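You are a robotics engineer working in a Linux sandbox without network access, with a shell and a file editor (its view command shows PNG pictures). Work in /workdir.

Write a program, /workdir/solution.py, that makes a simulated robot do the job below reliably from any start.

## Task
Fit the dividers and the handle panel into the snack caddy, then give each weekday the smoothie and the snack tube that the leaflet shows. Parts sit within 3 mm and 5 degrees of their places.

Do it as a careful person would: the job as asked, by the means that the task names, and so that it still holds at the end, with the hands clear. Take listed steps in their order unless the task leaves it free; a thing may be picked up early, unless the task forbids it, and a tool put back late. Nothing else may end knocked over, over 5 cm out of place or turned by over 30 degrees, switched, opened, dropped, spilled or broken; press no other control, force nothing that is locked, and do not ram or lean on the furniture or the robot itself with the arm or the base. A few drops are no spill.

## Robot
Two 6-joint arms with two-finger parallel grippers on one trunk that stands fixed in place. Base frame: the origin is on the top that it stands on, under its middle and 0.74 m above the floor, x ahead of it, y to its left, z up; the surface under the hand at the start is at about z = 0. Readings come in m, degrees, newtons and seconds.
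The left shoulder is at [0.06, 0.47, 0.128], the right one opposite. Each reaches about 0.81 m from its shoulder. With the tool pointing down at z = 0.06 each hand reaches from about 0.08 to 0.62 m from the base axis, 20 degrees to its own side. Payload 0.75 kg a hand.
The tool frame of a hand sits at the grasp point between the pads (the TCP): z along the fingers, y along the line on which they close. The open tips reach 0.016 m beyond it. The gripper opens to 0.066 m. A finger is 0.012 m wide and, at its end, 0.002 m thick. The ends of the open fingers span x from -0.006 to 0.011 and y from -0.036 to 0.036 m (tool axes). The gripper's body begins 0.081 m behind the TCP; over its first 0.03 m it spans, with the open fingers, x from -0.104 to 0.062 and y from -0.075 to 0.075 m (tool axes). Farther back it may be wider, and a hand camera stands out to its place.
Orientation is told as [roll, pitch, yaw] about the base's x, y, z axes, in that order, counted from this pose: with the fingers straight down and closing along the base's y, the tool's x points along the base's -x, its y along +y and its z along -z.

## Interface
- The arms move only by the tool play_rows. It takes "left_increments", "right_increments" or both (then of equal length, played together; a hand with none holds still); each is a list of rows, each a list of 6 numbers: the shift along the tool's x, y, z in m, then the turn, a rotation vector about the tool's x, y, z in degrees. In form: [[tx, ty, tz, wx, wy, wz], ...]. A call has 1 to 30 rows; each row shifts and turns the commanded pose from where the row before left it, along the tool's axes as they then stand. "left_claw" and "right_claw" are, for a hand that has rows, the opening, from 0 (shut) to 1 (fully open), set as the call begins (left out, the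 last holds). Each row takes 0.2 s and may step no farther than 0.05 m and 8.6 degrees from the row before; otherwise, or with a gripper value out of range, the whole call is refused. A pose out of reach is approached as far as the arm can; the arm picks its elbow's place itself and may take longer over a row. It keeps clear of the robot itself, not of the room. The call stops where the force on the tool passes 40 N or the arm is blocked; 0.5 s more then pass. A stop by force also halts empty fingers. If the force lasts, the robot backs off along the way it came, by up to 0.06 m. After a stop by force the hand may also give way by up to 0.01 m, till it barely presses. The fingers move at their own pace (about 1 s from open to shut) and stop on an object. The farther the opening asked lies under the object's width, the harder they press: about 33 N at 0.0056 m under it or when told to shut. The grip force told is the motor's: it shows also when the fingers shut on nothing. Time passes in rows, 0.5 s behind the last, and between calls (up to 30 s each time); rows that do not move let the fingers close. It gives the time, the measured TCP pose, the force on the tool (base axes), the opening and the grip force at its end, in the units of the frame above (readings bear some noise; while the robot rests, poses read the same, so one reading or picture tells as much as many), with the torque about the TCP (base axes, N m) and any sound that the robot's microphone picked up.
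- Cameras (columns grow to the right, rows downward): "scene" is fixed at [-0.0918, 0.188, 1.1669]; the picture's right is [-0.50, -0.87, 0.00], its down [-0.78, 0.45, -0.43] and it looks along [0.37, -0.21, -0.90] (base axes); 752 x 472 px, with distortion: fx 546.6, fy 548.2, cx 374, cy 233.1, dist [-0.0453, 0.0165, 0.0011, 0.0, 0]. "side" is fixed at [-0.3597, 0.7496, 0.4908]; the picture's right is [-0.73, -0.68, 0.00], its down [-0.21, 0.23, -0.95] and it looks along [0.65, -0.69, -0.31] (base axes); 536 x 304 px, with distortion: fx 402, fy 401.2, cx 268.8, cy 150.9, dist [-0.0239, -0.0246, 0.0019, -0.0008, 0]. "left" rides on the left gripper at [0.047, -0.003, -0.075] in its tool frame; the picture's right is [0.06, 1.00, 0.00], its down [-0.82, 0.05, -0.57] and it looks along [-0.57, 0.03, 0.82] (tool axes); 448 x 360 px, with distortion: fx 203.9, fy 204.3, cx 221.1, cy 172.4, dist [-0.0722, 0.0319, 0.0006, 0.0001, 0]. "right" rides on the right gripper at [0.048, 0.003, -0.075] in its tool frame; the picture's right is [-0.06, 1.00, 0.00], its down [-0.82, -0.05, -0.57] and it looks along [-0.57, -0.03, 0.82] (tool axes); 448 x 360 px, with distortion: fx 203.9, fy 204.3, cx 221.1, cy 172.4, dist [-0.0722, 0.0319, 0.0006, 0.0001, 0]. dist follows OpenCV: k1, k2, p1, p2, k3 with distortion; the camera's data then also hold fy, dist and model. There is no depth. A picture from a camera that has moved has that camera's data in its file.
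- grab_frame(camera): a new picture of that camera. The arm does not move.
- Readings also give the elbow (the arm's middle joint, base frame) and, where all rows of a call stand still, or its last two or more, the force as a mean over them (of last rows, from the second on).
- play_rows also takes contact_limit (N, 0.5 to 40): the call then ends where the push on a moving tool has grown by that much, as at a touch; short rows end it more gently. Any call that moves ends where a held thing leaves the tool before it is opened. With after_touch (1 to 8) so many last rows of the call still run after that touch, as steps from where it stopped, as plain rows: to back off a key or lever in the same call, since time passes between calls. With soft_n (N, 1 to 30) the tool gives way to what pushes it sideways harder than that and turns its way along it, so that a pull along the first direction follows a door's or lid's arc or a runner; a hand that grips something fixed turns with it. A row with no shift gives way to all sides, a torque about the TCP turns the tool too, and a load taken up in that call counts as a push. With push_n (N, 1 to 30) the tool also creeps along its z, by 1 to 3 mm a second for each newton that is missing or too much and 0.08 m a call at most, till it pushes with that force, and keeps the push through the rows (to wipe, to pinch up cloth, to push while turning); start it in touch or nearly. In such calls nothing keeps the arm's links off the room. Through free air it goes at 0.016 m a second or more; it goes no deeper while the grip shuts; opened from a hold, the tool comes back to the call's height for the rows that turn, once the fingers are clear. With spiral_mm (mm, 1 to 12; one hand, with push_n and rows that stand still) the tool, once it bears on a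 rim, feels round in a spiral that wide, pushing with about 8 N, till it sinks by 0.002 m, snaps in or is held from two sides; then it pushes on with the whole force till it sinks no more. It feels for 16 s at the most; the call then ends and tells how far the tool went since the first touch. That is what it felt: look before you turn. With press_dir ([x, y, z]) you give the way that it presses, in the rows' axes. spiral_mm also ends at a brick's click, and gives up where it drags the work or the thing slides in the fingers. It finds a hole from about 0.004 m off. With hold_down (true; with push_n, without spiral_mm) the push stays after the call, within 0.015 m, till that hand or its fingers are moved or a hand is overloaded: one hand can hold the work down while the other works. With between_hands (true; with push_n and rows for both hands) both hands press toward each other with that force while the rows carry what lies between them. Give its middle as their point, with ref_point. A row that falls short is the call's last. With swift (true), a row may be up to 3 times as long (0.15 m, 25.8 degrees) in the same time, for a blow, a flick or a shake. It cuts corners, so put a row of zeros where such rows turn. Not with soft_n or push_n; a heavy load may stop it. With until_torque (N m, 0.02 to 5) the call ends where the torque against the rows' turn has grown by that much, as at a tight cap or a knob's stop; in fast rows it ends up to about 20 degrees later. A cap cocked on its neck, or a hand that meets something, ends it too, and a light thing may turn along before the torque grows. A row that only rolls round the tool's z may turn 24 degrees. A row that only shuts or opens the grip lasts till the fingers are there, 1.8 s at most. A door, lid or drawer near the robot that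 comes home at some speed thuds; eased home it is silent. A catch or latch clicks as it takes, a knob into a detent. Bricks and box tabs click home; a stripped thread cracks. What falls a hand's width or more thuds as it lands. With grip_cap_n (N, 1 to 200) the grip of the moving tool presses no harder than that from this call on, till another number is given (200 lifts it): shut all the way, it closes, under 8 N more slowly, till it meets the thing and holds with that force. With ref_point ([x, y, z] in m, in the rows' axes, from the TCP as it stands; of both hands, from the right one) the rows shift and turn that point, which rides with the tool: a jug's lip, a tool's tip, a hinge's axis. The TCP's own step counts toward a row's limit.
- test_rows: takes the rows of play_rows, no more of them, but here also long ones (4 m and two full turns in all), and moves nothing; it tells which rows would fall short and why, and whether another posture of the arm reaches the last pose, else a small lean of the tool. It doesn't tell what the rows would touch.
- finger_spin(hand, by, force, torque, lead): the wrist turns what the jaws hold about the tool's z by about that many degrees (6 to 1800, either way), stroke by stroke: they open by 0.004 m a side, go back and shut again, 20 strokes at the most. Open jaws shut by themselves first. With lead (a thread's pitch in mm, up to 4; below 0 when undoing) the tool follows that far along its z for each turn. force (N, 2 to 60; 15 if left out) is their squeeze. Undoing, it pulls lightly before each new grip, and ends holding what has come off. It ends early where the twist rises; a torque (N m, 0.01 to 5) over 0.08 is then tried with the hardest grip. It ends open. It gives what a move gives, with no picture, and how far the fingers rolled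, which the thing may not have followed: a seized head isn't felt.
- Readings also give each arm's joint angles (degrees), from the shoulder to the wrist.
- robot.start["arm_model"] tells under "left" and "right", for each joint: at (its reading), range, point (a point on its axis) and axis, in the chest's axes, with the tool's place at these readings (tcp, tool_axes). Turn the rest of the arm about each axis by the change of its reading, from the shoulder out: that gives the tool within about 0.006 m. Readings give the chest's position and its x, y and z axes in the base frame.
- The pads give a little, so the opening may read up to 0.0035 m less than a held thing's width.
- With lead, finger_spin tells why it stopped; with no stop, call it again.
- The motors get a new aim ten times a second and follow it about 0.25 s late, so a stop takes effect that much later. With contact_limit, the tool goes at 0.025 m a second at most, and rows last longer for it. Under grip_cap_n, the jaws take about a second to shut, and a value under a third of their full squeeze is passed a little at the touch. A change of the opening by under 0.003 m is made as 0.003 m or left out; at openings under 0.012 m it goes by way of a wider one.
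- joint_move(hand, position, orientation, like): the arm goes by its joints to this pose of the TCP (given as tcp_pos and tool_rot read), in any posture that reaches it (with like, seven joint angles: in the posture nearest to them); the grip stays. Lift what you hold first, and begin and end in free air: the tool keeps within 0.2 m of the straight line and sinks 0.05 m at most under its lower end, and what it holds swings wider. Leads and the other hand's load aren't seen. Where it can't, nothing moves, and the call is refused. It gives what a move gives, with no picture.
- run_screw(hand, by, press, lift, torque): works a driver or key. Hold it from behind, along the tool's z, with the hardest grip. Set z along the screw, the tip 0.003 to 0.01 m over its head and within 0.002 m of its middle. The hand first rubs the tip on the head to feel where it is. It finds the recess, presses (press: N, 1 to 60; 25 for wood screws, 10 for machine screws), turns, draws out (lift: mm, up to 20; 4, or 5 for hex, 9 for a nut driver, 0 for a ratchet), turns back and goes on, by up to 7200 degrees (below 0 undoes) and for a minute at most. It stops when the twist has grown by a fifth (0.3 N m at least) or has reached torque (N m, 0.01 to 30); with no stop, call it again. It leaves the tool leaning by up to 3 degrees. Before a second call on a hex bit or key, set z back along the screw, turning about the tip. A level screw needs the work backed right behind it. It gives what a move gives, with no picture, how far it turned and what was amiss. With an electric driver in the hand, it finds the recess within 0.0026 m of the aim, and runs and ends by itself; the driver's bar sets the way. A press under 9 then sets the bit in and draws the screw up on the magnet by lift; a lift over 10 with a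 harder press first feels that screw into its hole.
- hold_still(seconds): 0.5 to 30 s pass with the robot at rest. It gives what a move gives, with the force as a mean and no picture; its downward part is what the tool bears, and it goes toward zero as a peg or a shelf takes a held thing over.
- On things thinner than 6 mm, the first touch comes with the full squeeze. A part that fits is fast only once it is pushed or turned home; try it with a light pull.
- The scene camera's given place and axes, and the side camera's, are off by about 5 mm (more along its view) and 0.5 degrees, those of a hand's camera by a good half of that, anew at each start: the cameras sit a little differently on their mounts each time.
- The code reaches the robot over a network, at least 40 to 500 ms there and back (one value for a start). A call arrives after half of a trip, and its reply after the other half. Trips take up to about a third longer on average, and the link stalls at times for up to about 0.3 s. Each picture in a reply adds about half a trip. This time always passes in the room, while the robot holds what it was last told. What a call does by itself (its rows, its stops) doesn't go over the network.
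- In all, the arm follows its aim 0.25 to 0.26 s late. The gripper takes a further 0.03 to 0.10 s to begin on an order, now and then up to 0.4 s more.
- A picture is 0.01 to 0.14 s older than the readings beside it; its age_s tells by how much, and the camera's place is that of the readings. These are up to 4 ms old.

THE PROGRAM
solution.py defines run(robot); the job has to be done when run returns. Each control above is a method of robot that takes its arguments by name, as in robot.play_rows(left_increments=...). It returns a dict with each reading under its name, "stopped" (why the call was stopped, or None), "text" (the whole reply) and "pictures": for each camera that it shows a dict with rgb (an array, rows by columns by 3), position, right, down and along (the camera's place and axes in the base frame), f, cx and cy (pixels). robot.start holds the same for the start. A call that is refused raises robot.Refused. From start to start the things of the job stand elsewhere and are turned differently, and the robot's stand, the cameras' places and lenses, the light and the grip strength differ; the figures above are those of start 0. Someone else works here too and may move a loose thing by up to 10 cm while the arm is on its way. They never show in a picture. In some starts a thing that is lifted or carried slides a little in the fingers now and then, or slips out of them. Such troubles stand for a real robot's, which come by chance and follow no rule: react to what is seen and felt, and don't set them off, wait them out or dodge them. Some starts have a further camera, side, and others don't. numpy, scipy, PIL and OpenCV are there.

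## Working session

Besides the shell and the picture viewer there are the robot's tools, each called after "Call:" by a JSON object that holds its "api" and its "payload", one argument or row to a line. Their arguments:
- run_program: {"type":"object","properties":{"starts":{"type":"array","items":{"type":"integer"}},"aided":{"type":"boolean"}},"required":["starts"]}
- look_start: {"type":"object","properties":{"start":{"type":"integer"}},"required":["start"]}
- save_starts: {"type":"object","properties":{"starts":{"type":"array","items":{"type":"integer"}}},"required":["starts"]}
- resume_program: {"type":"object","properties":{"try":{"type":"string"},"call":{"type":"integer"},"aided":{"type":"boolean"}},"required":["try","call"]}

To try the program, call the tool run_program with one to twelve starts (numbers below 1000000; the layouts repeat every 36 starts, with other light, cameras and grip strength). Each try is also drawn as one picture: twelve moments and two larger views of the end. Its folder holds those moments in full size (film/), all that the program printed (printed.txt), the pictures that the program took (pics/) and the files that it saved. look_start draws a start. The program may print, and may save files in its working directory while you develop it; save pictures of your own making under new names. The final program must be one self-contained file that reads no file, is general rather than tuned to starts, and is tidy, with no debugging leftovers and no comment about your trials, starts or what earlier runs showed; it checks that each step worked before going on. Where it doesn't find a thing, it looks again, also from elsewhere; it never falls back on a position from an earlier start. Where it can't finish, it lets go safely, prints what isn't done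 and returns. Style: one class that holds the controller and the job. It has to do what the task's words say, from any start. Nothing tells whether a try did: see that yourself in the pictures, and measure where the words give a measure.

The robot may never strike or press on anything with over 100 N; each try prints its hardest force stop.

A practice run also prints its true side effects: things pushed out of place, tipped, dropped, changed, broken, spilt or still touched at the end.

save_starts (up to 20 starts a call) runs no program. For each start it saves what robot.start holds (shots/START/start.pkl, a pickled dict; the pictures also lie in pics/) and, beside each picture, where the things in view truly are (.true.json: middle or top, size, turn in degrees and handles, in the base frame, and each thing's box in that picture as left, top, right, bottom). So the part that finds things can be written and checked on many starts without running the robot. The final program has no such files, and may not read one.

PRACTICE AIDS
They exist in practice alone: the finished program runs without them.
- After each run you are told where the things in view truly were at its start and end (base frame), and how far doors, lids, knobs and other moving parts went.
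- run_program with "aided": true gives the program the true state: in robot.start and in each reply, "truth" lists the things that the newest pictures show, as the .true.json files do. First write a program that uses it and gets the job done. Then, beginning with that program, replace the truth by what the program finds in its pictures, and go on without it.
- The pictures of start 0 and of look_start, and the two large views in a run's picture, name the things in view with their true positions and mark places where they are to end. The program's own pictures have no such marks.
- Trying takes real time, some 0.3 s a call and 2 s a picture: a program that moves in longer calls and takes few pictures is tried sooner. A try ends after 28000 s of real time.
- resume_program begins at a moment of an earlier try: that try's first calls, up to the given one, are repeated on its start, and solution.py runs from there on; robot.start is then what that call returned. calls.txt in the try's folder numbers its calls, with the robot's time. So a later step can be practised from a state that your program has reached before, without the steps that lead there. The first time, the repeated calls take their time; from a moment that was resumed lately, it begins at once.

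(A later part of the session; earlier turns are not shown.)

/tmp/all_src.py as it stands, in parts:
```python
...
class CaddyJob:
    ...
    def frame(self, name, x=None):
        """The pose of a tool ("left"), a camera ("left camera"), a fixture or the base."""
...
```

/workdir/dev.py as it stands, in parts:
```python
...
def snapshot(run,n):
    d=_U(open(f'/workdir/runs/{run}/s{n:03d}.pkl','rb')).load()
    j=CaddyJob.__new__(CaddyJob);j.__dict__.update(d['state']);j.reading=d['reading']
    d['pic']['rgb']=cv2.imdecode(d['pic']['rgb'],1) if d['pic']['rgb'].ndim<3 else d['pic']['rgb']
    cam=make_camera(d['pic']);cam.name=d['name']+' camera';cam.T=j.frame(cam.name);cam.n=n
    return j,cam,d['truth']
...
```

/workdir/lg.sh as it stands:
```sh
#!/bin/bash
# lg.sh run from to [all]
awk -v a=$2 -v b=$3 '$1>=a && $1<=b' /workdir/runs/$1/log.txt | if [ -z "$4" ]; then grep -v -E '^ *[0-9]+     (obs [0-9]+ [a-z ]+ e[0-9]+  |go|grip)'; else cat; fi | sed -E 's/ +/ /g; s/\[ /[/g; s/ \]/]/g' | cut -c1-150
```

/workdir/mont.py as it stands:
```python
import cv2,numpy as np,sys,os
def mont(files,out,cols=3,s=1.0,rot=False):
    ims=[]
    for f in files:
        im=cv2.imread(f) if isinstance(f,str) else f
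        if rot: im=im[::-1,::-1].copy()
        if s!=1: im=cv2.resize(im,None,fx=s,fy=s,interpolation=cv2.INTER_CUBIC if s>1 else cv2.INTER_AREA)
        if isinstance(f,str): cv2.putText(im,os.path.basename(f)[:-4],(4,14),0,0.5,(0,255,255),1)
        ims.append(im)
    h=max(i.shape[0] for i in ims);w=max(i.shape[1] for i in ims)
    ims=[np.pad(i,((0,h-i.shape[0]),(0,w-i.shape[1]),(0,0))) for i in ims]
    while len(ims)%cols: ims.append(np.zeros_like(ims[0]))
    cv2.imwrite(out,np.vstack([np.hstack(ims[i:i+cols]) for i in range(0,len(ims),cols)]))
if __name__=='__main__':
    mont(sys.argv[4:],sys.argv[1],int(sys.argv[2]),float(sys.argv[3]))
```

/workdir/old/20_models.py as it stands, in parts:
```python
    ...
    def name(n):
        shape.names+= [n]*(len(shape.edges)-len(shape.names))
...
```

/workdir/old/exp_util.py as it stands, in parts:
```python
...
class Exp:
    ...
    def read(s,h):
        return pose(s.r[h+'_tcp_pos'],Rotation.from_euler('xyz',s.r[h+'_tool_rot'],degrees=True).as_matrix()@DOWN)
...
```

View /workdir/v/a.png

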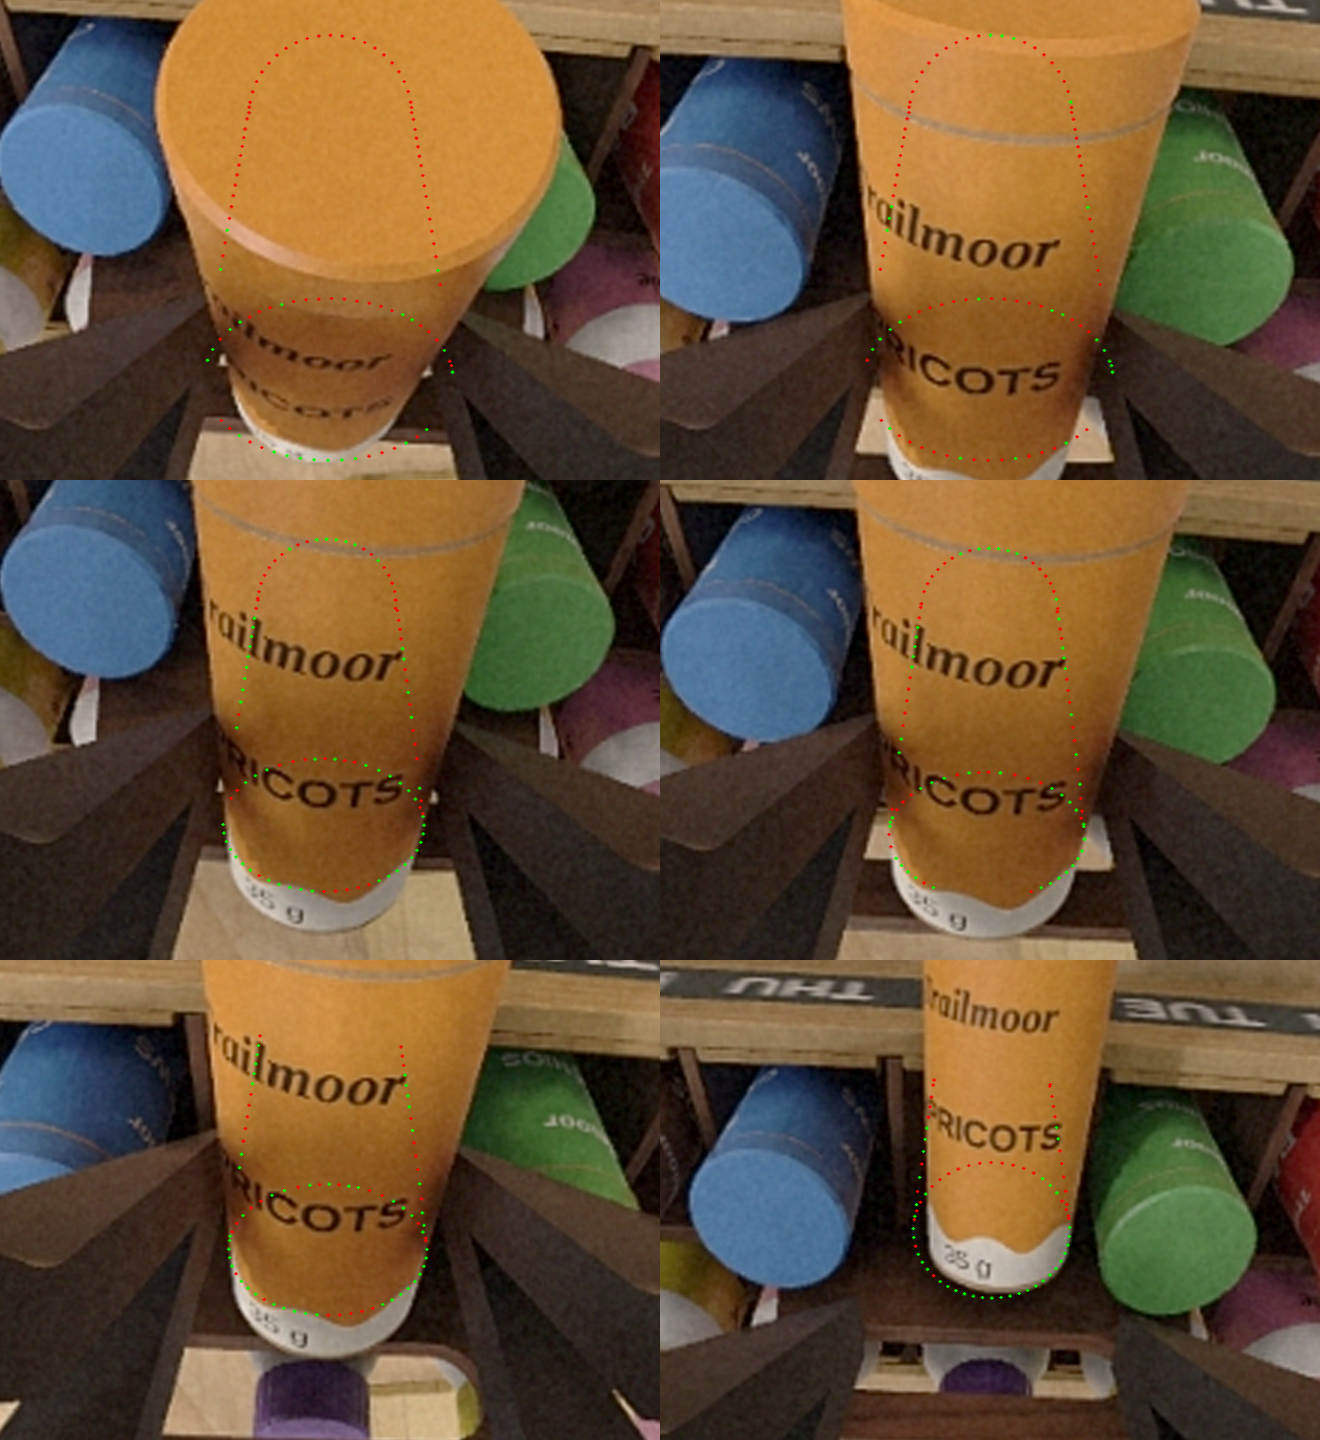

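```bash
cd /workdir && cat dev.py; cat > t42.py <<'E'
exec(open("dev.py").read())
run=sys.argv[1];name=sys.argv[2]
for n in map(int,sys.argv[3:]):
    j,cam,tr=snapshot(run,n)
    t=[t for t in tr if name in t['name']]
    print(n,j.reading['time_s'],cam.name,'tcp',j.frame(cam.name.split()[0])[:3,3]*1e3 if 'scene' not in cam.name else '',[(np.array(a['centre'])*1e3,a['tilt'],a.get('yaw')) for a in t])
E
python3 t42.py 021_start54 apricot 166 167 168 169 170 171 172 173 174 175 176 177 178 179 180; ./lg.sh 021_start54 745 832 all | cut -c1-130
```

```text
import os;os.environ["OMP_NUM_THREADS"]="1";os.environ["OPENBLAS_NUM_THREADS"]="1"
import glob
open('/tmp/all_src.py','w').write(''.join(open(f).read() for f in sorted(glob.glob('/workdir/src/[0-8]*.py'))))
exec(compile(open('/tmp/all_src.py').read(),'/tmp/all_src.py','exec'))
import pickle,json,time,sys
from mont import mont
cv2.setNumThreads(1)
np.set_printoptions(precision=3,suppress=True,linewidth=200)
def canvas(cam,s=1.0,gamma=0.8):
    im=np.clip((cam.rgb[...,::-1]/255.)**gamma*255,0,255).astype(np.uint8)
    return cv2.resize(im,None,fx=s,fy=s,interpolation=cv2.INTER_CUBIC)
def show(sights,x,s=1.0,im=None):
    cam=sights[0].camera
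    if im is None: im=canvas(cam,s)
    for si in sights:
        if si.camera is not cam: continue
        sample_edges(si,x);o,st=colour_steps(cam,si.pixels,si.normals,si.polarity,3)
        for p,m in zip(si.pixels,(st*np.exp(-0.5*(o/0.9)**2)).max(1)):
            cv2.circle(im,tuple((((p+0.5)*s-0.5)*8).astype(int)),6 if s<2 else 8,(0,255,0) if m>0.4 else (0,0,255),-1,cv2.LINE_AA,3)
    return im
def readpose(r,h): return pose(r[h+'_tcp_pos'],Rotation.from_euler('xyz',r[h+'_tool_rot'],degrees=True).as_matrix()@DOWN)
def start(s): return pickle.load(open(f'/workdir/shots/{s}/start.pkl','rb'))
def truth(s): return json.load(open(f'/workdir/shots/{s}/pics/000_scene.true.json'))['things']
class _U(pickle.Unpickler):
    def find_class(s,m,n): return globals()[n] if m in('__main__','<run_path>') else super().find_class(m,n)
def snapshot(run,n):
    d=_U(open(f'/workdir/runs/{run}/s{n:03d}.pkl','rb')).load()
    j=CaddyJob.__new__(CaddyJob);j.__dict__.update(d['state']);j.reading=d['reading']
    d['pic']['rgb']=cv2.imdecode(d['pic']['rgb'],1) if d['pic']['rgb'].ndim<3 else d['pic']['rgb']
    cam=make_camera(d['pic']);cam.name=d['name']+' camera';cam.T=j.frame(cam.name);cam.n=n
    return j,cam,d['truth']
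def stream(f):
    F=open(f,'rb')
    while 1:
        try: yield pickle.load(F)
        except EOFError: return
166 790.4 scene camera tcp  [(array([ 178., -286.,   18.]), 90, 74.0)]
167 803.0 right camera tcp [ 164.498 -284.526   82.7  ] [(array([ 178., -286.,   18.]), 90, 74.0)]
168 804.9 right camera tcp [ 163.948 -282.267   49.899] [(array([ 178., -286.,   18.]), 90, 74.0)]
169 823.5 right camera tcp [ 146.346 -132.473   88.568] [(array([ 141., -130.,   68.]), 0, 169.0)]
170 847.5 left camera tcp [ 134.347 -129.143  151.387] [(array([ 136., -127.,   41.]), 0, 169.0)]
171 849.5 left camera tcp [ 144.658 -127.539  117.925] [(array([ 136., -127.,   41.]), 0, 169.0)]
172 863.2 left camera tcp [253.982  41.053 152.924] [(array([248.,  49., 138.]), 68, 157.0)]
173 868.2 left camera tcp [254.485  35.583 145.673] [(array([248.,  41., 131.]), 79, 163.0)]
174 875.2 left camera tcp [251.988  26.151 128.088] [(array([246.,  33., 111.]), 92, 169.0)]
175 878.4 left camera tcp [250.015  26.876 153.228] [(array([244.,  34., 137.]), 92, 169.0)]
176 882.3 left camera tcp [250.071  18.777 148.29 ] [(array([243.,  26., 132.]), 92, 169.0)]
177 889.2 left camera tcp [251.346  24.164 138.059] [(array([245.,  32., 122.]), 89, 168.0)]
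178 892.6 left camera tcp [253.012  28.061 102.594] [(array([248.,  36.,  87.]), 90, 168.0)]
179 896.5 left camera tcp [250.921  25.84  154.965] [(array([248.,  36.,  74.]), 90, 168.0)]
180 901.4 scene camera tcp  [(array([248.,  36.,  74.]), 90, 168.0)]
 752 go right 37 [168. -284. 84.] miss [-1. -3.2 -0.6] [0.2 0.2 -0.3] F [-0.6, 0.8, 2.5] o53.3
 752 survey 159 right apr_:11 unknown []
 752 obs 159 right e54 0.74/41 [0.2 0. -0.8] [0. -0. 0.]
 754 go right 3 [158. -282. 52.] miss [0.1 0.2 -1.6] [-0.1 0.2 -0.2] F [0.2, 1.4, 3.4] o53.3
 754 obs 160 right e54 FAILED 0.82/83 [0. 0. 0.] [0. 0. 0.]
 754 TROUBLE RuntimeError('a apricot tube is not where it was')
 755 grip left [0.05] -> 0.0462 0.1
 756 grip right [0.06] -> 0.0613 0.0
 765 go right 34 [300. -470. 300.] miss [-3.7 0.3 -0.7] [0.5 -0.1 0.2] F [-0.6, 1.6, -2.1] o61.3
 765 obs 161 scene e324 0.68/171 [1.2 1.7 -0.1] [-0. 0. -0.]
 765 find caddy 161 True [245. 12.8] 168.5
 765 STEP fill cpu 64
 765 survey 162 scene apr_:11 unknown []
 765 MOVE apricot tube right -52 gaps [22. 9.] (array([140., -130.]), 0)
 778 go right 30 [169. -285. 85.] miss [-1.3 1.7 -1.2] [0.4 0. 0.1] F [0.2, 0.9, 2.6] o53.3
 778 survey 163 right apr_:13 unknown []
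 778 obs 163 right e54 0.78/47 [1.1 -0. -2.4] [-0.2 0.1 0.]
 780 go right 3 [158. -282. 52.] miss [-1.4 -0. -1.2] [0.2 0.3 -0.] F [1.1, -0.8, 2.3] o53.3
 780 obs 164 right e54 FAILED 0.69/72 [0. 0. 0.] [0. 0. 0.]
 780 TROUBLE RuntimeError('a apricot tube is not where it was')
 782 grip left [0.05] -> 0.0542 0.2
 782 grip right [0.06] -> 0.0613 0.0
 790 go right 32 [300. -470. 300.] miss [0.7 -0.7 0.7] [0.3 -0.2 0.2] F [-0.4, 1.9, -3.7] o61.3
 790 obs 165 scene e324 0.67/168 [1. 1.7 -0.1] [-0. 0. 0.1]
 790 find caddy 165 True [245. 12.9] 168.6
 790 STEP fill cpu 71
 790 survey 166 scene apr_:13 unknown []
 790 MOVE apricot tube right 52 gaps [8.2 13.8] (array([140., -130.]), 0)
 803 go right 28 [165. -284. 82.] miss [-0.4 -0.5 0.4] [0. -0.3 -0.2] F [-0.2, 0.0, 2.4] o53.3
 803 survey 167 right apr_:2 unknown []
 803 obs 167 right e54 0.86/63 [0. -0. -0.] [-0. 0.2 0.]
 805 go right 3 [163. -283. 50.] miss [0.4 1.3 -0.1] [-0.2 -0.2 -0.1] F [0.3, 1.1, 2.9] o53.3
 805 obs 168 right e54 0.88/80 [-0.2 0.2 -0.4] [0. 0.2 0.1]
 806 go right 1 [163. -283. 44.] miss [-0.1 0.7 0.8] [0.1 0. 0.3] F [0.8, 0.9, 2.7] o53.3
 808 go right 4 [163. -283. 20.] miss [1.3 -0. 0.1] [-0.3 0.2 -0.1] F [-0.7, 1.1, 3.2] o53.3
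 809 go right 1 [163. -283. 20.] miss [-0.3 -2.9 -0.9] [-0.8 -0.3 0.6] F [0.8, 3.6, -2.8] o53.3
 810 go right 1 [163. -283. 20.] miss [0. 3.6 0.7] [0.4 -0.1 -0.1] F [0.5, -2.6, -0.7] o53.3
 811 go right 1 [163. -283. 20.] miss [-1.3 -3.4 -0.3] [-0.6 0.1 0.2] F [-0.3, 1.7, -4.0] o53.3
 812 grip right [0 14] -> 0.0347 12.5
 814 go right 4 [162. -287. 49.] miss [-0.2 1.7 -0.3] [-0. 0. -0.6] F [-0.5, -0.4, -5.1] o34.7
 824 go right 40 [143. -129. 90.] miss [2.9 -3.3 -1.8] [-0.7 0.7 -0.] F [-0.1, 1.4, 1.5] o34.7
 824 obs 169 right e54 0.66/61 [-0.3 -0.4 -1.1] [-0.3 1. 0.]
 825 go right 1 [144. -129. 81.] miss [0.1 -0.8 -1.1] [-0.2 0.1 0.] F [-2.0, -4.8, 0.3] o34.7
 827 go right 5 [144. -129. 60.] miss [-0. -0.2 1.5] [-0.1 -0.3 -0.1] F [1.4, 1.4, 4.5] o34.7
 828 grip right [0.05 14.] -> 0.0527 0.1
 830 go right 6 [144. -129. 111.] miss [-0.8 0.5 -3.] [0.4 -0.1 0.8] F [-0.1, -0.6, -3.7] o52.7
 830 MOVE apricot tube left 20 gaps [22. 2.3] cell
```

```bash
cd /workdir && cat src/25_items.py src/30_scene.py; sed -n 1,191p src/20_models.py
```

```text
# ---------------------------------------------------------------- smoothies and tubes
# An item's axes: z from the middle of its foot to its cap. Each band has z and radius at both ends, and is white or not.
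# It is gripped by its top or by its body: the height of the pads' middle, and the width there.

SMOOTHIE = Record(height=0.1, radius=0.0196, top=(0.096, 0.0276), body=(0.058, 0.0392),
                  rings=((0.003, 0.02), (0.071, 0.02), (0.0873, 0.0138)),
                  bands=((0.003, 0.02, 0.021, 0.02, True), (0.021, 0.02, 0.071, 0.02, False),
                         (0.071, 0.02, 0.0873, 0.0136, True), (0.0873, 0.0138, 0.0998, 0.0139, False)))
TUBE = Record(height=0.082, radius=0.0182, top=(0.0785, 0.0368), body=(0.054, 0.036), rings=((0.0015, 0.0186),),
              bands=((0.0015, 0.0186, 0.012, 0.0186, True), (0.012, 0.0186, 0.072, 0.0186, False),
                     (0.072, 0.0184, 0.0818, 0.0184, False)))
TOP_LEANS, BODY_LEANS, LYING_LEANS = (0, 10, 20, 30), (42, 52), (70, 90, 110, 130)


def item_grips(size, lying, cramped):
    """Ways to hold an item: the lean against its axis, the spin about it, the width held and the unspun tool pose.
    Where a lying item is cramped, the spin may also set the fingers off to one side, so that they roll it clear."""
    grips = []
    for lean in sorted({sign * lean for lean in BODY_LEANS + (LYING_LEANS if lying else TOP_LEANS) for sign in (-1, 1)}):
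        height, width = size.top if abs(lean) in TOP_LEANS else size.body
        T = tool_pose((0, 0, np.interp(abs(lean), (70, 130), (height, 0.025))), 0, lean) @ inv(PADS)
        spins = 180 * (lean < 0) + np.array([0, -15, 15]) if lying else range(0, 360, 15)
        grips += [Record(lean=lean, spin=flat_pose(0, 0, spin) @ pose((0, offset, 0)), offset=offset, width=width, T=T,
                         key=(lean, spin, offset)) for spin in spins for offset in ((0, -0.005, 0.005) if lying and cramped else (0,))]
    return grips


def round_shape(size, eye=None):
    """An item with its outline as seen from the eye; without an eye, with edges all over it."""
    shape = new_shape()
    for bands in (size.bands[:-1], size.bands[-1:]):
        add_solid(shape, np.vstack([ring(band[k + 1], band[k], 12) for band in bands for k in (0, 2)]))
    for z, radius in size.rings + (size.bands[-1][2:4],):
        corners = ring(1.006 * radius, z, 24)
        for a, b in zip(corners, np.roll(corners, -1, 0)):
            add_edge(shape, a, b, weight=1.0 if z > 0.01 else 0.5)
    for z0, r0, z1, r1, _ in size.bands:
        if eye is None:
            angles = np.arange(0, 360, 22.5)
        else:
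            grazing = (r0 + (r1 - r0) / (z1 - z0) * (eye[2] - z0)) / max(np.hypot(eye[0], eye[1]), 1e-6)
            angles = bearing(eye) + np.degrees(np.arccos(grazing)) * np.array([-1, 1]) if abs(grazing) < 0.97 else ()
        for angle in angles:
            add_edge(shape, *(rot("z", angle) @ (r, 0, z) for z, r in ((z0, r0), (z1, r1))))
    return shape


# ---------------------------------------------------------------- colours
# Shades are given in a camera's three channels, counted from the leaflet's white.

KINDS = {"strawberry smoothie": ((-0.2, 0.38, -0.16), (-0.6, 0.45, -0.02)),
         "mango smoothie": ((-0.3, 0.09, 1.05), (-0.8, 0.18, 1.35)),
         "blueberry smoothie": ((-0.45, 0.31, -0.56), (-0.95, 0.45, -0.45)),
         "raisin tube": ((-0.8, 1.15, 0.12), (-0.5, 0.68, 0.1), (-1.35, 1.0, 0.35)),
         "pistachio tube": ((-0.55, -0.52, 0.62), (-0.9, -0.46, 0.78)),
         "apricot tube": ((-0.5, 0.47, 1.0), (-0.95, 0.56, 0.92)),
         "cashew tube": ((-0.45, -0.6, -0.42), (-1.0, -0.4, -0.27)),
         "almond tube": ((-0.78, 0.39, 0.48), (-0.55, 0.28, 0.33), (-1.2, 0.56, 0.44))}
WOOD = ((-0.37, 0.185, 0.34), (-0.55, 0.225, 0.5), (-0.42, 0.16, 0.55), (-0.62, 0.27, 0.66))
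WHITE, BLACK = ((-0.15, 0.0, 0.01), (-0.45, 0.07, 0.16)), ((-1.6, 0.05, 0.05), (-1.4, -0.02, -0.25))


def colour_shares(colours):
    """How much each colour is like each of the kinds, like wood and like white."""
    def likeness(brightness, *tint):
        strength = np.hypot(*tint)
        spreads = np.array([0.28, 0.05 + 0.18 * strength, 0.03 + 0.05 * strength])
        distance = (((colours - np.float32([brightness, *tint])) @ np.float32(rot("x", bearing(tint)) / spreads)) ** 2).sum(-1)
        return (1 + distance / 8) ** -5 / np.float32(spreads.prod())

    shares = np.stack([sum(likeness(*shade) for shade in shades) for shades in (*KINDS.values(), WOOD, WHITE, BLACK)], -1)
    return shares[..., :-1] / (shares.sum(-1, keepdims=True) + 1e-3)


def table_colour(camera, cover):
    grid, channels, shown = top_view(camera, 0.0, cover)
    return np.median(channels[shown & (abs(grid[..., :2] - (0.35, 0)) < (0.3, 0.55)).all(-1)], axis=0)


def leaflet_places(camera, cover, far_edge):
    """Roughly where the leaflet stands, from the near edges of the largest white patches on the table."""
    grid, channels, shown = top_view(camera, SHEET_POSE[2, 3], cover)
    relative = channels - table_colour(camera, cover)
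    paper = shown & (relative[..., 0] > -0.15) & (relative[..., 1:].sum(2) < -0.25) & (abs(grid[..., 1]) < 0.5)
    paper &= (grid[..., 0] > 0) & (grid[..., 0] < far_edge - 0.03)
    _, labels, stats, _ = cv2.connectedComponentsWithStats(cv2.erode(paper.astype(np.uint8), np.ones((3, 3))))
    places = []
    for label in 1 + np.argsort(-stats[1:, cv2.CC_STAT_AREA])[:2]:
        patch, edges = grid[labels == label], []
        for yaw in np.arange(-135, -44, 1.5):
            local = patch @ rot("z", yaw)
            for level in np.percentile(local[:, 1], (0.2, 1.5), method="lower"):
                along = local[abs(local[:, 1] - level - 0.004) < 0.006, 0]
                edges.append((len(along), *(rot("z", yaw) @ (along.mean(), level - 0.004, 0))[:2], yaw))
        places.append(max(edges)[1:])
    return places


# ---------------------------------------------------------------- finding items by their colours
# A stance is (x, y, heading) of an item's middle; the heading, from foot to cap, counts only where it lies.

def item_pose(size, stance, lying, ground):
    middle = np.array([stance[0], stance[1], ground + (size.radius if lying else size.height / 2)])
    R = rot("z", stance[2]) @ rot("y", 90) if lying else np.eye(3)
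    return pose(middle - R[:, 2] * size.height / 2, R)


def level_pose(size, T):
    """The upright or lying pose that is nearest to T."""
    middle, lying = apply(T, (0, 0, size.height / 2)), tilt(T) > 45
    return item_pose(size, (*middle[:2], bearing(T[:, 2])), lying, middle[2] - (size.radius if lying else size.height / 2))


def apart(A, B):
    """How far the foot or the cap of an item goes from the pose A to the pose B."""
    ends = [(0, 0, 0), (0, 0, 0.09)]
    return np.linalg.norm(apply(A, ends) - apply(B, ends), axis=1).max()


def surface_patches(size):
    """Patches of an item, with x toward the eye: place, area seen from the side and from the cap, and role
    (0 coloured, 1 white, 2 the space beside it)."""
    patches = []
    for z0, r0, z1, r1, white in size.bands:
        count, slope = int(np.ceil((z1 - z0) / 0.012)), (r0 - r1) / (z1 - z0)
        for share in (np.arange(count) + 0.5) / count:
            z, r, area = z0 + share * (z1 - z0), r0 + share * (r1 - r0), (z1 - z0) / count * r0 * 0.55
            patches += [(r * np.cos(a), r * np.sin(a), z, np.cos(a) * area, slope * area, white) for a in np.arange(-2, 3) * 0.55]
            patches += [(0, side * (r + 0.007), z, area, area / 2, 2) for side in (-1, 1)]
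    for z, r, facing, white in ((0, size.radius, -1, True), (size.height, size.bands[-1][3], 1, False)):
        patches += [(*point, 0, facing * 0.4 * r * r, white) for point in ring(0.7 * r, z, 8)]
    return np.array(patches, float)


def paint_match(camera, evidence, patches, feet, axes):
    """For many poses of an item, how many pixels speak for it, and how many it fills.
    The evidence holds what each pixel tells for each role."""
    to_eye = camera.T[:3, 3] - feet - 0.05 * axes
    axial = (to_eye * axes).sum(1, keepdims=True)
    toward = to_eye - axial * axes
    radial = np.linalg.norm(toward, axis=1, keepdims=True) + 1e-9
    pixels = project(camera, feet[:, None] + patches[:, :3] @ np.stack([toward / radial, np.cross(axes, toward / radial), axes], 1))
    areas = np.maximum(radial * patches[:, 3] + axial * patches[:, 4], 0) * camera.K[0, 0] ** 2 / np.hypot(radial, axial) ** 3
    roles = patches[:, 5].astype(int)
    values = pick(evidence, pixels)[:, np.arange(len(roles)), roles] * in_picture(camera, pixels, 0)
    return (values * areas).sum(1), areas[:, roles < 2].sum(1)


def kind_evidence(shares, kind):
    own, wood, white = shares[..., list(KINDS).index(kind)], shares[..., -2], shares[..., -1]
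    return own, np.dstack([own - 0.7 * wood - 0.2 * white, 0.6 * white - 0.4 * wood - 0.4 * own, -0.6 * own])


def item_guesses(camera, shares, kind, size, ground, cover, count):
    """The poses that best explain where a picture has a kind's colour, each with the share of it that is seen.
    ground(stances) gives the heights on which things would rest there, nan where none can be."""
    own, evidence = kind_evidence(shares, kind)
    rng, patches, seeds, smooth = np.random.default_rng(0), surface_patches(size), [], cv2.GaussianBlur(own, (0, 0), 2.0)
    while len(seeds) < 300 and smooth.max() > 0.35:
        seeds.append(np.unravel_index(smooth.argmax(), smooth.shape)[::-1])
        radius = camera.K[0, 0] * 0.015 / np.linalg.norm(on_level(camera, seeds[-1:], 0.04)[0] - camera.T[:3, 3])
        cv2.circle(smooth, tuple(map(int, seeds[-1])), int(np.clip(radius, 6, 40)), 0.0, -1)

    def value(stances, lying):
        heading, level = np.radians(stances[:, 2]), ground(stances)
        axes = np.c_[np.cos(heading), np.sin(heading), 0 * heading] if lying else np.tile((0, 0, 1.0), (len(heading), 1))
        middles = np.c_[stances[:, :2], np.nan_to_num(level) + (size.radius if lying else size.height / 2)]
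        match, area = paint_match(camera, evidence, patches, middles - axes * size.height / 2, axes)
        return np.where(np.isnan(level), -1e6, match), match / area, level

    found = []
    for lying in (False, True) if seeds else ():
        levels, headings = ((0.035, 0.06), range(0, 360, 30)) if lying else ((0.04, 0.06, 0.08, 0.1), (0,))
        stances = np.array([(*point[:2], heading) for z in levels for point in on_level(camera, seeds, z) for heading in headings])
        stances = stances[np.isfinite(ground(stances))]
        tops = np.c_[stances[:, :2], np.full(len(stances), 0.035 if lying else 0.075)]
        stances = stances[~hidden(cover, np.zeros(3), apply(inv(camera.T), tops))]
        if not len(stances):
            continue
        for number, step in ((80, 0.01), (50, 0.005), (40, 0.0025), (40, 0.0012)):
            stances = stances[np.argsort(-value(stances, lying)[0])[:number]]
            tries = stances[:, None] + rng.normal(size=(len(stances), 12, 3)) * step * np.array([1, 1, 1500])
            tries[:, 0] = stances
            stances = tries[np.arange(len(tries)), value(tries.reshape(-1, 3), lying)[0].reshape(len(tries), -1).argmax(1)]
        found += [(seen, item_pose(size, stance, lying, level))
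                  for stance, _, seen, level in zip(stances, *value(stances, lying)) if seen > 0.15]
    distinct = []
    for guess in sorted(found, key=lambda guess: -guess[0]):
        if all(apart(guess[1], other[1]) > 0.018 for other in distinct):
            distinct.append(guess)
    return distinct[:count]


def fit_item(camera, size, T, cover):
    """Lays an item's outline on a picture, starting from the pose T; the fit's T is the bettered pose."""
    middle, turn = apply(T, (0, 0, size.height / 2)), 4.0 if tilt(T) > 45 else 0.01

    def moved(v):
        return pose(middle + v[:3], rot("z", v[3])) @ pose(-middle) @ T

    sight = make_sight(camera, round_shape(size, apply(inv(T), camera.T[:3, 3])), lambda v: inv(camera.T) @ moved(v), cover)
    fit = refine([sight], (0.004, 0.004, 0.002, turn))
    fit.T = moved(fit.x)
    return fit


def clash(a, b):
    """Whether two sightings, each of an item along a ray from the eye, cannot both be true."""
    in_line = np.linalg.norm(np.cross(a.ray, b.ray)) < 0.03 * np.linalg.norm(b.ray)
    return a.item is b.item or np.linalg.norm(a.ray - b.ray) < 0.03 or (in_line and a.item.name == b.item.name)


# ---------------------------------------------------------------- the things of the job
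# The caddy's axes: x along it from Monday to Friday, y from the weekday strip to the back, z up from its foot.

LENGTH, WIDTH, RIM, FLOOR, WALL, PAD = 0.132, 0.058, 0.0555, 0.0065, 0.006, 0.003
DEPTH = RIM - FLOOR
GROOVES = (-0.075, -0.025, 0.025, 0.075)
STRIP = (0.019, 0.041)
BOARD_TOP = 0.009
DIVIDER = Record(length=0.0515, height=0.049, thickness=0.004)
PANEL = Record(length=0.125, height=0.125, thickness=0.006)
RACK_PLACES = [flat_pose(0, y, 0, BOARD_TOP) for y in (-0.09, -0.03, 0.03, 0.09)] + [flat_pose(0.115, 0, 90, BOARD_TOP)]
TABLE, BOARD, RACK = ((-0.4, 0.4), (-0.6, 0.6)), ((-0.11, 0.11), (-0.131, 0.131)), ((-0.07, 0.141), (-0.131, 0.131))
SHEET, PLAN, SHEET_POSE = (-0.21, 0.21, 0, 0.301), (0.0576, 0.193, 0.0343, 0.0935), pose((0, 0, 0.009), rot("x", -30.4))
CELLS = [(x, y) for y in (0.026, -0.026) for x in (0, -0.05, 0.05, -0.1, 0.1)]
SEATS = [flat_pose(x, 0, 90, FLOOR) for x in GROOVES] + [flat_pose(0, 0, 0, FLOOR)]


@lru_cache(None)
def caddy_shape():
    shape = new_shape()
    add_block(shape, (-LENGTH, LENGTH), (-WIDTH, WIDTH), (0, FLOOR))
    top = RIM - 0.0005
    for turn in (0, 90, 180, 270):
        half, depth, grooves, gap = (WIDTH, LENGTH, (0.0,), 0.0034) if turn % 180 else (LENGTH, WIDTH, GROOVES, 0.0025)
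        face, end = depth - WALL - PAD, half - WALL - PAD
        side = new_shape()
        add_block(side, (-half, half), (depth - WALL, depth), (0, top))
        add_edge(side, (-half, depth, top), (half, depth, top), weight=0.7)
        add_edge(side, (-half, depth, 0), (half, depth, 0), weight=0.5)
        add_edge(side, (half, depth, 0), (half, depth, top), weight=0.7)
        add_edge(side, (end, face, FLOOR), (end, face, top), weight=0.3)
        marks = [-end] + [g + s * gap for g in grooves for s in (-1, 1)] + [end]
        for a, b in zip(marks[::2], marks[1::2]):
            add_block(side, (a, b), (face, depth - WALL), (0, top))
            add_edge(side, (a + 0.001, face, top), (b - 0.001, face, top), darker=(0, -1, 0))
            add_edge(side, (a, face, FLOOR), (b, face, FLOOR), weight=0.3)
        for g in grooves:
            for s in (-1, 1):
                add_edge(side, (g + s * gap, face, FLOOR), (g + s * gap, face, top), darker=(-s, 0, 0), weight=1.5)
        add_shape(shape, side, flat_pose(0, 0, turn))
    for z, inward in zip(STRIP, (1, -1)):
        add_edge(shape, (-0.125, -WIDTH - 0.0003, z), (0.125, -WIDTH - 0.0003, z), darker=(0, 0, inward), weight=0.5)
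    return shape


def plate_shape(half_outlines, thickness, half_solids):
    """A plate in the x-z plane, mirrored about x = 0; the figures are millimetres."""
    shape = new_shape()
    faces = (-thickness / 2, thickness / 2)
    for half in half_outlines:
        ring = np.array(half + [(-x, z) for x, z in half[::-1]]) / 1000
        for (x0, z0), (x1, z1) in zip(ring, np.roll(ring, -1, 0)):
            add_edge(shape, (x0, faces[0], z0), (x0, faces[1], z0))
            for y in faces:
                add_edge(shape, (x0, y, z0), (x1, y, z1))
    for corners in half_solids:
        for side in (-1, 1):
            add_solid(shape, [(side * x / 1000, y, z / 1000) for x, z in corners for y in faces])
    return shape


@lru_cache(None)
def divider_shape():
    return plate_shape([[(49.5, 0), (51.5, 2), (51.5, 49), (5.5, 49), (3.7, 47), (3.7, 24.5)]], DIVIDER.thickness,
                       [[(3.7, 0), (49.5, 0), (51.5, 2), (51.5, 49), (5.5, 49), (3.7, 47)],
                        [(-5, 0), (5, 0), (5, 24.5), (-5, 24.5)]])


@lru_cache(None)
def panel_shape():
    notches = [corner for x in (25, 75) for corner in ((x - 2.6, 0), (x - 2.6, 25), (x + 2.6, 25), (x + 2.6, 0))]
    outline = notches + [(123, 0), (125, 2), (125, 47), (123, 49), (62, 49), (50, 115), (40, 125)]
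    feet = [[(a, 0), (b, 0), (b, 26), (a, 26)] for a, b in ((-22.4, 22.4), (27.6, 72.4))]
    return plate_shape([outline, [(29, 89), (36, 96), (36, 104), (29, 111)]], PANEL.thickness, feet + [
        [(77.6, 0), (123, 0), (125, 2), (125, 47), (123, 49), (77.6, 49)], [(-1, 25), (80, 25), (80, 49), (-1, 49)],
        [(-1, 48), (62, 48), (54.7, 89), (-1, 89)], [(36, 88), (54.7, 88), (50, 115), (36, 115)],
        [(-1, 111), (50.7, 111), (50, 115), (40, 125), (-1, 125)]])


@lru_cache(None)
def slab_shape(xs, ys, top, weight=1.0):
    """A board or the table, known by the edges of its top."""
    shape = new_shape()
    corners = [(xs[0], ys[0], top), (xs[1], ys[0], top), (xs[1], ys[1], top), (xs[0], ys[1], top)]
    for a, b in zip(corners, corners[1:] + corners[:1]):
        add_edge(shape, a, b, weight=weight)
    return shape


@lru_cache(None)
def rack_shape():
    """The board with the rails between which the dividers and the panel stand."""
    shape = add_shape(new_shape(), slab_shape(*RACK, BOARD_TOP, 0.3), np.eye(4))
    for index, place in enumerate(RACK_PLACES):
        length, gap, height = (0.036, 0.0025, 0.011) if index < 4 else (0.072, 0.0035, 0.018)
        rails = new_shape()
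        for side in (-1, 1):
            add_block(rails, (-length, length), (side * gap, side * (gap + 0.006)), (0, height), margin=0.0005)
        add_shape(shape, rails, place)
    return shape


@lru_cache(None)
def leaflet_shape():
    sheet = new_shape()
    for (x0, x1, z0, z1), inward, weight in ((SHEET, -1, 1), (PLAN, 1, 2)):
        corners = np.array([(x0, 0, z0), (x1, 0, z0), (x1, 0, z1), (x0, 0, z1)])
        for a, b in zip(corners, np.roll(corners, -1, 0)):
            add_edge(sheet, a, b, inward * (corners.mean(0) - (a + b) / 2), weight)
    add_block(sheet, SHEET[:2], (0.001, 0.004), SHEET[2:])
    return add_shape(new_shape(), sheet, SHEET_POSE)


def plan_points(x, y):
    """Where the leaflet's picture from above shows the point (x, y) of the caddy."""
    scale = (PLAN[1] - PLAN[0]) / (2 * LENGTH)
    return apply(SHEET_POSE, np.stack([np.mean(PLAN[:2]) + scale * x, 0 * x, np.mean(PLAN[2:]) + scale * y], -1))


# ---------------------------------------------------------------- the robot
# Sections of a finger: z, its two x, and its two y counted from the pad.

FULL_OPENING, TIP, FOOT, MAST, PADS = 0.066, 0.016, 0.1, 0.045, pose((0.0025, 0, 0.007))
FINGER = ((TIP, -0.003, 0.009, 0.0, 0.0015), (-0.025, -0.018, 0.021, 0.004, 0.024),
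          (-0.04, -0.026, 0.029, 0.005, 0.026), (-0.065, -0.022, 0.025, 0.006, 0.026))
GRIPPER_BLOCKS = (((-0.03, 0.03), (-0.075, 0.075), (-0.09, -0.063)), ((-0.112, -0.03), (-0.03, 0.03), (-0.125, -0.081)),
                  ((-0.04, 0.04), (-0.04, 0.04), (-0.23, -0.09)), ((0.03, 0.062), (-0.012, 0.012), (-0.087, -0.064)))
GRIPPER_CORNERS = np.array([(x, y, z) for xs, ys, zs in GRIPPER_BLOCKS for x in xs for y in ys for z in zs])


@lru_cache(None)
def gripper_shape(millimetres, body=True, margin=0.0):
    """The fingers at an opening, with or without the gripper's body."""
    shape, gap = new_shape(), millimetres / 2000
    for side in (-1, 1):
        for sections in (FINGER[:2], FINGER[1:]):
            add_solid(shape, [(x, side * (gap + y), z) for z, x0, x1, y0, y1 in sections
                              for x in (x0, x1) for y in (y0, y1)], margin)
    for block in GRIPPER_BLOCKS if body else ():
        add_block(shape, *block, margin)
    return shape


def finger_edges(opening):
    """The edges by which a hand's camera knows its own fingers."""
    shape = new_shape()
    for side in (-1, 1):
        near, far = (0.00836, side * (opening / 2 + 0.0002), 0.0158), (-0.0017, side * (opening / 2 + 0.0002), 0.0158)
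        add_edge(shape, near, far, darker=(0, side, 0), weight=3)
        add_edge(shape, far, (-0.02374, side * (opening / 2 + 0.00628), -0.045), darker=(0, side, 0))
        add_edge(shape, np.add(near, (0, side * 0.0004, 0)), (0.01348, side * (opening / 2 + 0.01478), -0.012),
                 darker=(0, 0, -1))
    return shape


def arm_shape(chain, q, opening):
    """A whole arm with its foot, a little thicker than it is."""
    elbow, wrist, T = links(chain, q)
    shape = add_shape(new_shape(), gripper_shape(round(opening * 1000), margin=0.005), T)
    box = np.array([(x, y, z) for x in (-1, 1) for y in (-1, 1) for z in (-1, 1)]) @ rot("z", q[0]).T
    for a, b, half in ((chain.shoulder * [1, 1, 0.4], chain.shoulder, 0.065), (chain.shoulder, elbow, 0.05),
                       (elbow, wrist, 0.04)):
        add_solid(shape, np.vstack([a + half * box, b + half * box]))
    return shape


def wall_grips():
    """Tool poses, in the caddy's axes, that pinch one of its walls; the better ones first."""
    middle = WIDTH - (WALL + PAD) / 2
    spots = [(x, side * middle, 0) for x in (0, -0.05, 0.05, -0.1, 0.1) for side in (-1, 1)]
    spots += [(side * (LENGTH - WIDTH + middle), y, 90) for y in (-0.026, 0.026) for side in (-1, 1)]
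    return [tool_pose((x, y, RIM - 0.008), yaw + flip, lean) for lean in (0, 15, 30, 45) for x, y, yaw in spots
            for flip in (0, 180)]


def plate_grips(size):
    """Tool poses, in a plate's axes, that pinch it by its faces."""
    spot, leans = ((0, 0, size.height - 0.008), (0, 10, 20, 30)) if size is PANEL else ((-0.012, 0, size.height - 0.02), (10, 20, 30))
    return [tool_pose(spot, 0, lean) @ pose((0, 0, -0.6 * TIP)) for lean in leans]


def gripper_gap(T, opening, obstacles):
    """How far the gripper at the pose T stays from the obstacles' points, from their two walls and from the table."""
    local = (obstacles.points - T[:3, 3]) @ T[:3, :3]
    local = local[(abs(local - (-0.025, 0, -0.107)) < (0.11, 0.1, 0.145)).all(1)]
    solids = gripper_shape(round(opening * 1000)).solids
    gaps = [(local @ planes[:, :3].T + planes[:, 3]).max(1).min() for planes in solids] if len(local) else []
    x, y, z = apply(T, GRIPPER_CORNERS).T
    return min(0.022, obstacles.far_wall - x.max(), y.min() - obstacles.right_wall, z.min() - BOARD_TOP, *gaps)
```

```bash
cd /workdir && cat src/00_geometry.py; ls runs/021_start54/film; grep -n "" runs/021_start54/calls.txt | tail -50 | cut -c1-150 | head -24
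```

```text
"""Assembles the snack caddy and fills it as its leaflet shows.

Things are found by laying edge models over the pictures. The same fits tell where each hand truly is,
so every grip and every insertion is aimed by sight and checked afterwards.
"""
from contextlib import suppress
from functools import lru_cache
from itertools import chain as chained, islice, product
from types import SimpleNamespace as Record

import cv2
import numpy as np
from scipy.spatial import ConvexHull, KDTree
from scipy.spatial.transform import Rotation

# ---------------------------------------------------------------- poses (4 x 4; metres and degrees)

DOWN = np.diag([-1.0, 1.0, -1.0])
LINK_TO_TOOL = np.array([[0.0, 0, 1], [0, 1, 0], [-1, 0, 0]])


def rot(axis, degrees):
    c, s = np.cos(np.radians(degrees)), np.sin(np.radians(degrees))
    if axis == "x":
        return np.array([[1, 0, 0], [0, c, -s], [0, s, c]])
    if axis == "y":
        return np.array([[c, 0, s], [0, 1, 0], [-s, 0, c]])
    return np.array([[c, -s, 0], [s, c, 0], [0, 0, 1]])


def pose(position=(0, 0, 0), rotation=None):
    T = np.eye(4)
    T[:3, 3] = position
    if rotation is not None:
        T[:3, :3] = rotation
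    return T


def flat_pose(x, y, yaw, z=0.0):
    return pose((x, y, z), rot("z", yaw))


def tool_pose(position, yaw, lean=0.0):
    """Fingers down, turned by yaw; a positive lean swings the wrist to the hand camera's side."""
    return pose(position, rot("z", yaw) @ rot("y", -lean) @ DOWN)


def raised(T, height):
    return pose((0, 0, height)) @ T


def inv(T):
    return pose(-T[:3, :3].T @ T[:3, 3], T[:3, :3].T)


def apply(T, points):
    return np.asarray(points, float) @ T[:3, :3].T + T[:3, 3]


def twist(v):
    """The pose that a shift and a rotation vector make."""
    return pose(v[:3], cv2.Rodrigues(np.radians(np.array(v[3:], float)))[0])


def untwist(T):
    return np.r_[T[:3, 3], Rotation.from_matrix(T[:3, :3]).as_rotvec(degrees=True)]


def between(A, B, step, turn):
    """Poses on the straight way from A to B, the last of them B."""
    v = untwist(inv(A) @ B)
    count = int(np.ceil(max(np.linalg.norm(v[:3]) / step, np.linalg.norm(v[3:]) / turn, 1e-9)))
    return [A @ twist(v * (k + 1) / count) for k in range(count)]


def wrap(degrees, period=360.0):
    return (degrees + period / 2) % period - period / 2


def bearing(vector):
    return np.degrees(np.arctan2(vector[1], vector[0]))


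def tilt(T):
    return np.degrees(np.arccos(np.clip(T[2, 2], -1, 1)))


def shifted(a, b):
    """About how far a fixture's ends go from the place a to the place b, each given as x, y and yaw."""
    return np.linalg.norm((b - a) * (1, 1, 0.0015), axis=-1)


def jacobian(function, x, steps):
    """Changes of the function for one step of each unknown."""
    base = function(x)
    return np.stack([(function(x + 1e-3 * step) - base) * 1e3 for step in np.diag(steps)], -1)


# ---------------------------------------------------------------- arm kinematics
# Joints: waist, shoulder, elbow, forearm roll, wrist pitch, tool roll.

# The robot holds each hand off the arm's foot. Balls (x, y, z, radius) stand for the hand, and posts for the foot.

HAND_BALLS = np.array([(x, side * y, z, radius) for side in (-1, 1) for x, y, z, radius in (
    (0.002, 0.001, 0.001, 0.025), (0.021, 0.021, -0.044, 0.021), (-0.021, 0.02, -0.041, 0.021),
    (0, 0.064, -0.098, 0.035), (-0.089, 0, -0.13, 0.042), (0.077, 0, -0.093, 0.007))])
FOOT_POSTS = np.array([(x, side * y, top, radius) for side in (-1, 1) for x, y, top, radius in (
    (0.042, 0.027, 0.054, 0.058), (-0.016, 0.067, 0.068, 0.034), (0, 0, 0.163, 0.009))])


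def make_chain(model, chest):
    points = np.array(model["point"]) + chest
    mirror = np.sign(model["axis"][0][2])
    signs = np.array([mirror, 1, 1, mirror, 1, mirror])
    q = np.delete(model["at"], 2) * signs
    elbow = rot("z", -q[0]) @ (points[3] - points[1])
    return Record(shoulder=points[1], signs=signs, limits=np.delete(np.array(model["range"]), 2, axis=0), wall=-1.0,
                  upper=np.linalg.norm(elbow), fore=np.linalg.norm(points[5] - points[3]),
                  hand=np.linalg.norm(model["tcp"] + chest - points[5]),
                  bend=np.degrees(np.arctan2(elbow[0], elbow[2])) - q[1])


def links(chain, q):
    """Elbow, wrist and tool pose."""
    waist = rot("z", q[0])
    elbow = chain.shoulder + waist @ rot("y", q[1] + chain.bend)[:, 2] * chain.upper
    forearm = waist @ rot("y", q[1] + q[2] - 90)
    wrist = elbow + forearm[:, 0] * chain.fore
    R = forearm @ rot("x", q[3]) @ rot("y", q[4]) @ rot("x", q[5]) @ LINK_TO_TOOL
    return elbow, wrist, pose(wrist + R[:, 2] * chain.hand, R)


def forward(chain, q):
    return links(chain, q)[2]


def solve(chain, T, near=None):
    """Joints for a tool pose, continuing from the joints near if given; None where it is out of reach."""
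    d = T[:3, 3] - T[:3, 2] * chain.hand - chain.shoulder
    span, upper, fore = np.linalg.norm(d), chain.upper, chain.fore
    if not 0.08 < span < upper + fore:
        return None
    at_shoulder = np.arccos((upper ** 2 + span ** 2 - fore ** 2) / (2 * upper * span))
    at_elbow = np.arccos((upper ** 2 + fore ** 2 - span ** 2) / (2 * upper * fore))
    shoulder = np.degrees(np.arctan2(np.hypot(d[0], d[1]), d[2]) - at_shoulder) - chain.bend
    elbow = 180 - np.degrees(at_elbow) + chain.bend
    M = (rot("z", bearing(d)) @ rot("y", shoulder + elbow - 90)).T @ T[:3, :3] @ LINK_TO_TOOL.T
    pitch = np.degrees(np.arccos(np.clip(M[0, 0], -1, 1)))
    q = np.array([bearing(d), shoulder, elbow, bearing((-M[2, 0], M[1, 0])), pitch, bearing((M[0, 2], M[0, 1]))])
    return q if near is None else near + wrap(q - near)


def wall_room(chain, q):
    """Degrees that the shoulder can swing till the elbow's housing meets the wall on the right."""
    sideways = (rot("z", q[0]) @ rot("y", q[1]))[1]
    return np.degrees((chain.shoulder[1] + 0.31 * sideways[2] - abs(sideways[:2]) @ (0.03, 0.045) - chain.wall) / 0.31)


def off_the_wall(chain, q):
    while q is not None and wall_room(chain, q) < 3.1 and q[1] < 0:
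        q = q + (0, 0.5, -0.5, 0, 0, 0)
    return q


def joint_room(chain, q):
    """Degrees left to the nearest joint limit, to the stretched elbow, to the straight wrist and to the wall."""
    if q is None:
        return -90.0
    return min((q - chain.limits[:, 0]).min(), (chain.limits[:, 1] - q).min(), q[2] - chain.bend - 24, q[4] - 14,
               wall_room(chain, q))


def foot_gap(chain, T, opening):
    """How far a hand at the pose T is from being held off its own foot."""
    spread = np.outer(np.sign(HAND_BALLS[:, 1]) * (HAND_BALLS[:, 2] > -0.05), (0, opening / 2, 0))
    balls = apply(T, HAND_BALLS[:, :3] + spread) - chain.shoulder * (1, 1, 0)
    ways = np.maximum(balls[:, None] - FOOT_POSTS[:, :3], (-1, -1, 0))
    return (np.linalg.norm(ways, axis=2) - FOOT_POSTS[:, 3] - HAND_BALLS[:, 3:]).min()


def give(chain, q):
    """For each joint, how far it sags under the arm's weight and how far its friction lets it trail."""
    elbow, wrist, T = links(chain, q)
    outward = rot("z", q[0])[:, 0]
    upper, fore, hand = np.diff([chain.shoulder, elbow, wrist, T[:3, 3]], axis=0) @ outward
    sag = np.array([0, 2.85 * upper + 2 * fore + 1.1 * hand, 2 * fore + 1.1 * hand, 0, 1.8 * hand, 0])
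    return sag, np.array([0.3, 0.17 + 0.45 * abs(sag[1]), 0.42, 0.15, 0.12, 0.3])


def reach(chain, T, room=3.0):
    """Joints for a tool pose that lies comfortably within reach, else None."""
    q = solve(chain, T)
    return q if joint_room(chain, q) >= room and foot_gap(chain, T, 0.03) > 0 else None


def straight_way(chain, q, T, step, turn=4.0):
    """Joints along the straight way from the joints q to the tool pose T, as far as it is within reach."""
    way = [q]
    for goal in between(forward(chain, q), T, step, turn):
        q = solve(chain, goal, q)
        if q is None or (q < chain.limits[:, 0]).any() or (q > chain.limits[:, 1]).any():
            break
        way.append(q)
    return way


def way_aloft(chain, q, height):
    """Straight up as far as the arm reaches, then on to the height by swinging the shoulder back."""
    way, T = [q], forward(chain, q)
    while T[2, 3] < height - 1e-4 and len(way) < 40:
        higher = off_the_wall(chain, solve(chain, raised(T, min(0.02, height - T[2, 3])), way[-1]))
        way.append(higher if joint_room(chain, higher) > 3 else off_the_wall(chain, way[-1] - (0, 2.0, 0, 0, 0, 0)))
        T = forward(chain, way[-1])
    return way


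def swung_way(chain, stops, height):
    """From one set of joint angles to the next, with the tool never under the height."""
    way = []
    for a, b in zip(stops, stops[1:]):
        way += list(np.linspace(a, b, int(np.linalg.norm((b - a) * (1, 1, 1, 0.6, 0.6, 0.6)) / 5) + 2))[1:]
    return [way_aloft(chain, off_the_wall(chain, q), height)[-1] for q in way]
00_0s.png
01_15s.png
02_49s.png
03_91s.png
04_168s.png
05_269s.png
06_424s.png
07_550s.png
08_646s.png
09_755s.png
10_792s.png
11_902s.png
511:511 812.5 s play_rows
512:512 814.1 s play_rows
513:513 820.8 s play_rows
514:514 823.5 s play_rows
515:515 823.7 s grab_frame
516:516 824.8 s play_rows
517:517 826.6 s play_rows
518:518 827.8 s play_rows
519:519 829.8 s play_rows
520:520 837.0 s play_rows
521:521 841.0 s play_rows
522:522 847.5 s play_rows
523:523 847.6 s grab_frame
524:524 849.5 s play_rows
525:525 849.6 s grab_frame
526:526 850.8 s play_rows
527:527 851.8 s play_rows
528:528 852.8 s play_rows
529:529 854.4 s play_rows
530:530 856.0 s play_rows
531:531 857.6 s play_rows
532:532 863.2 s play_rows
533:533 863.3 s grab_frame
534:534 866.2 s play_rows
```

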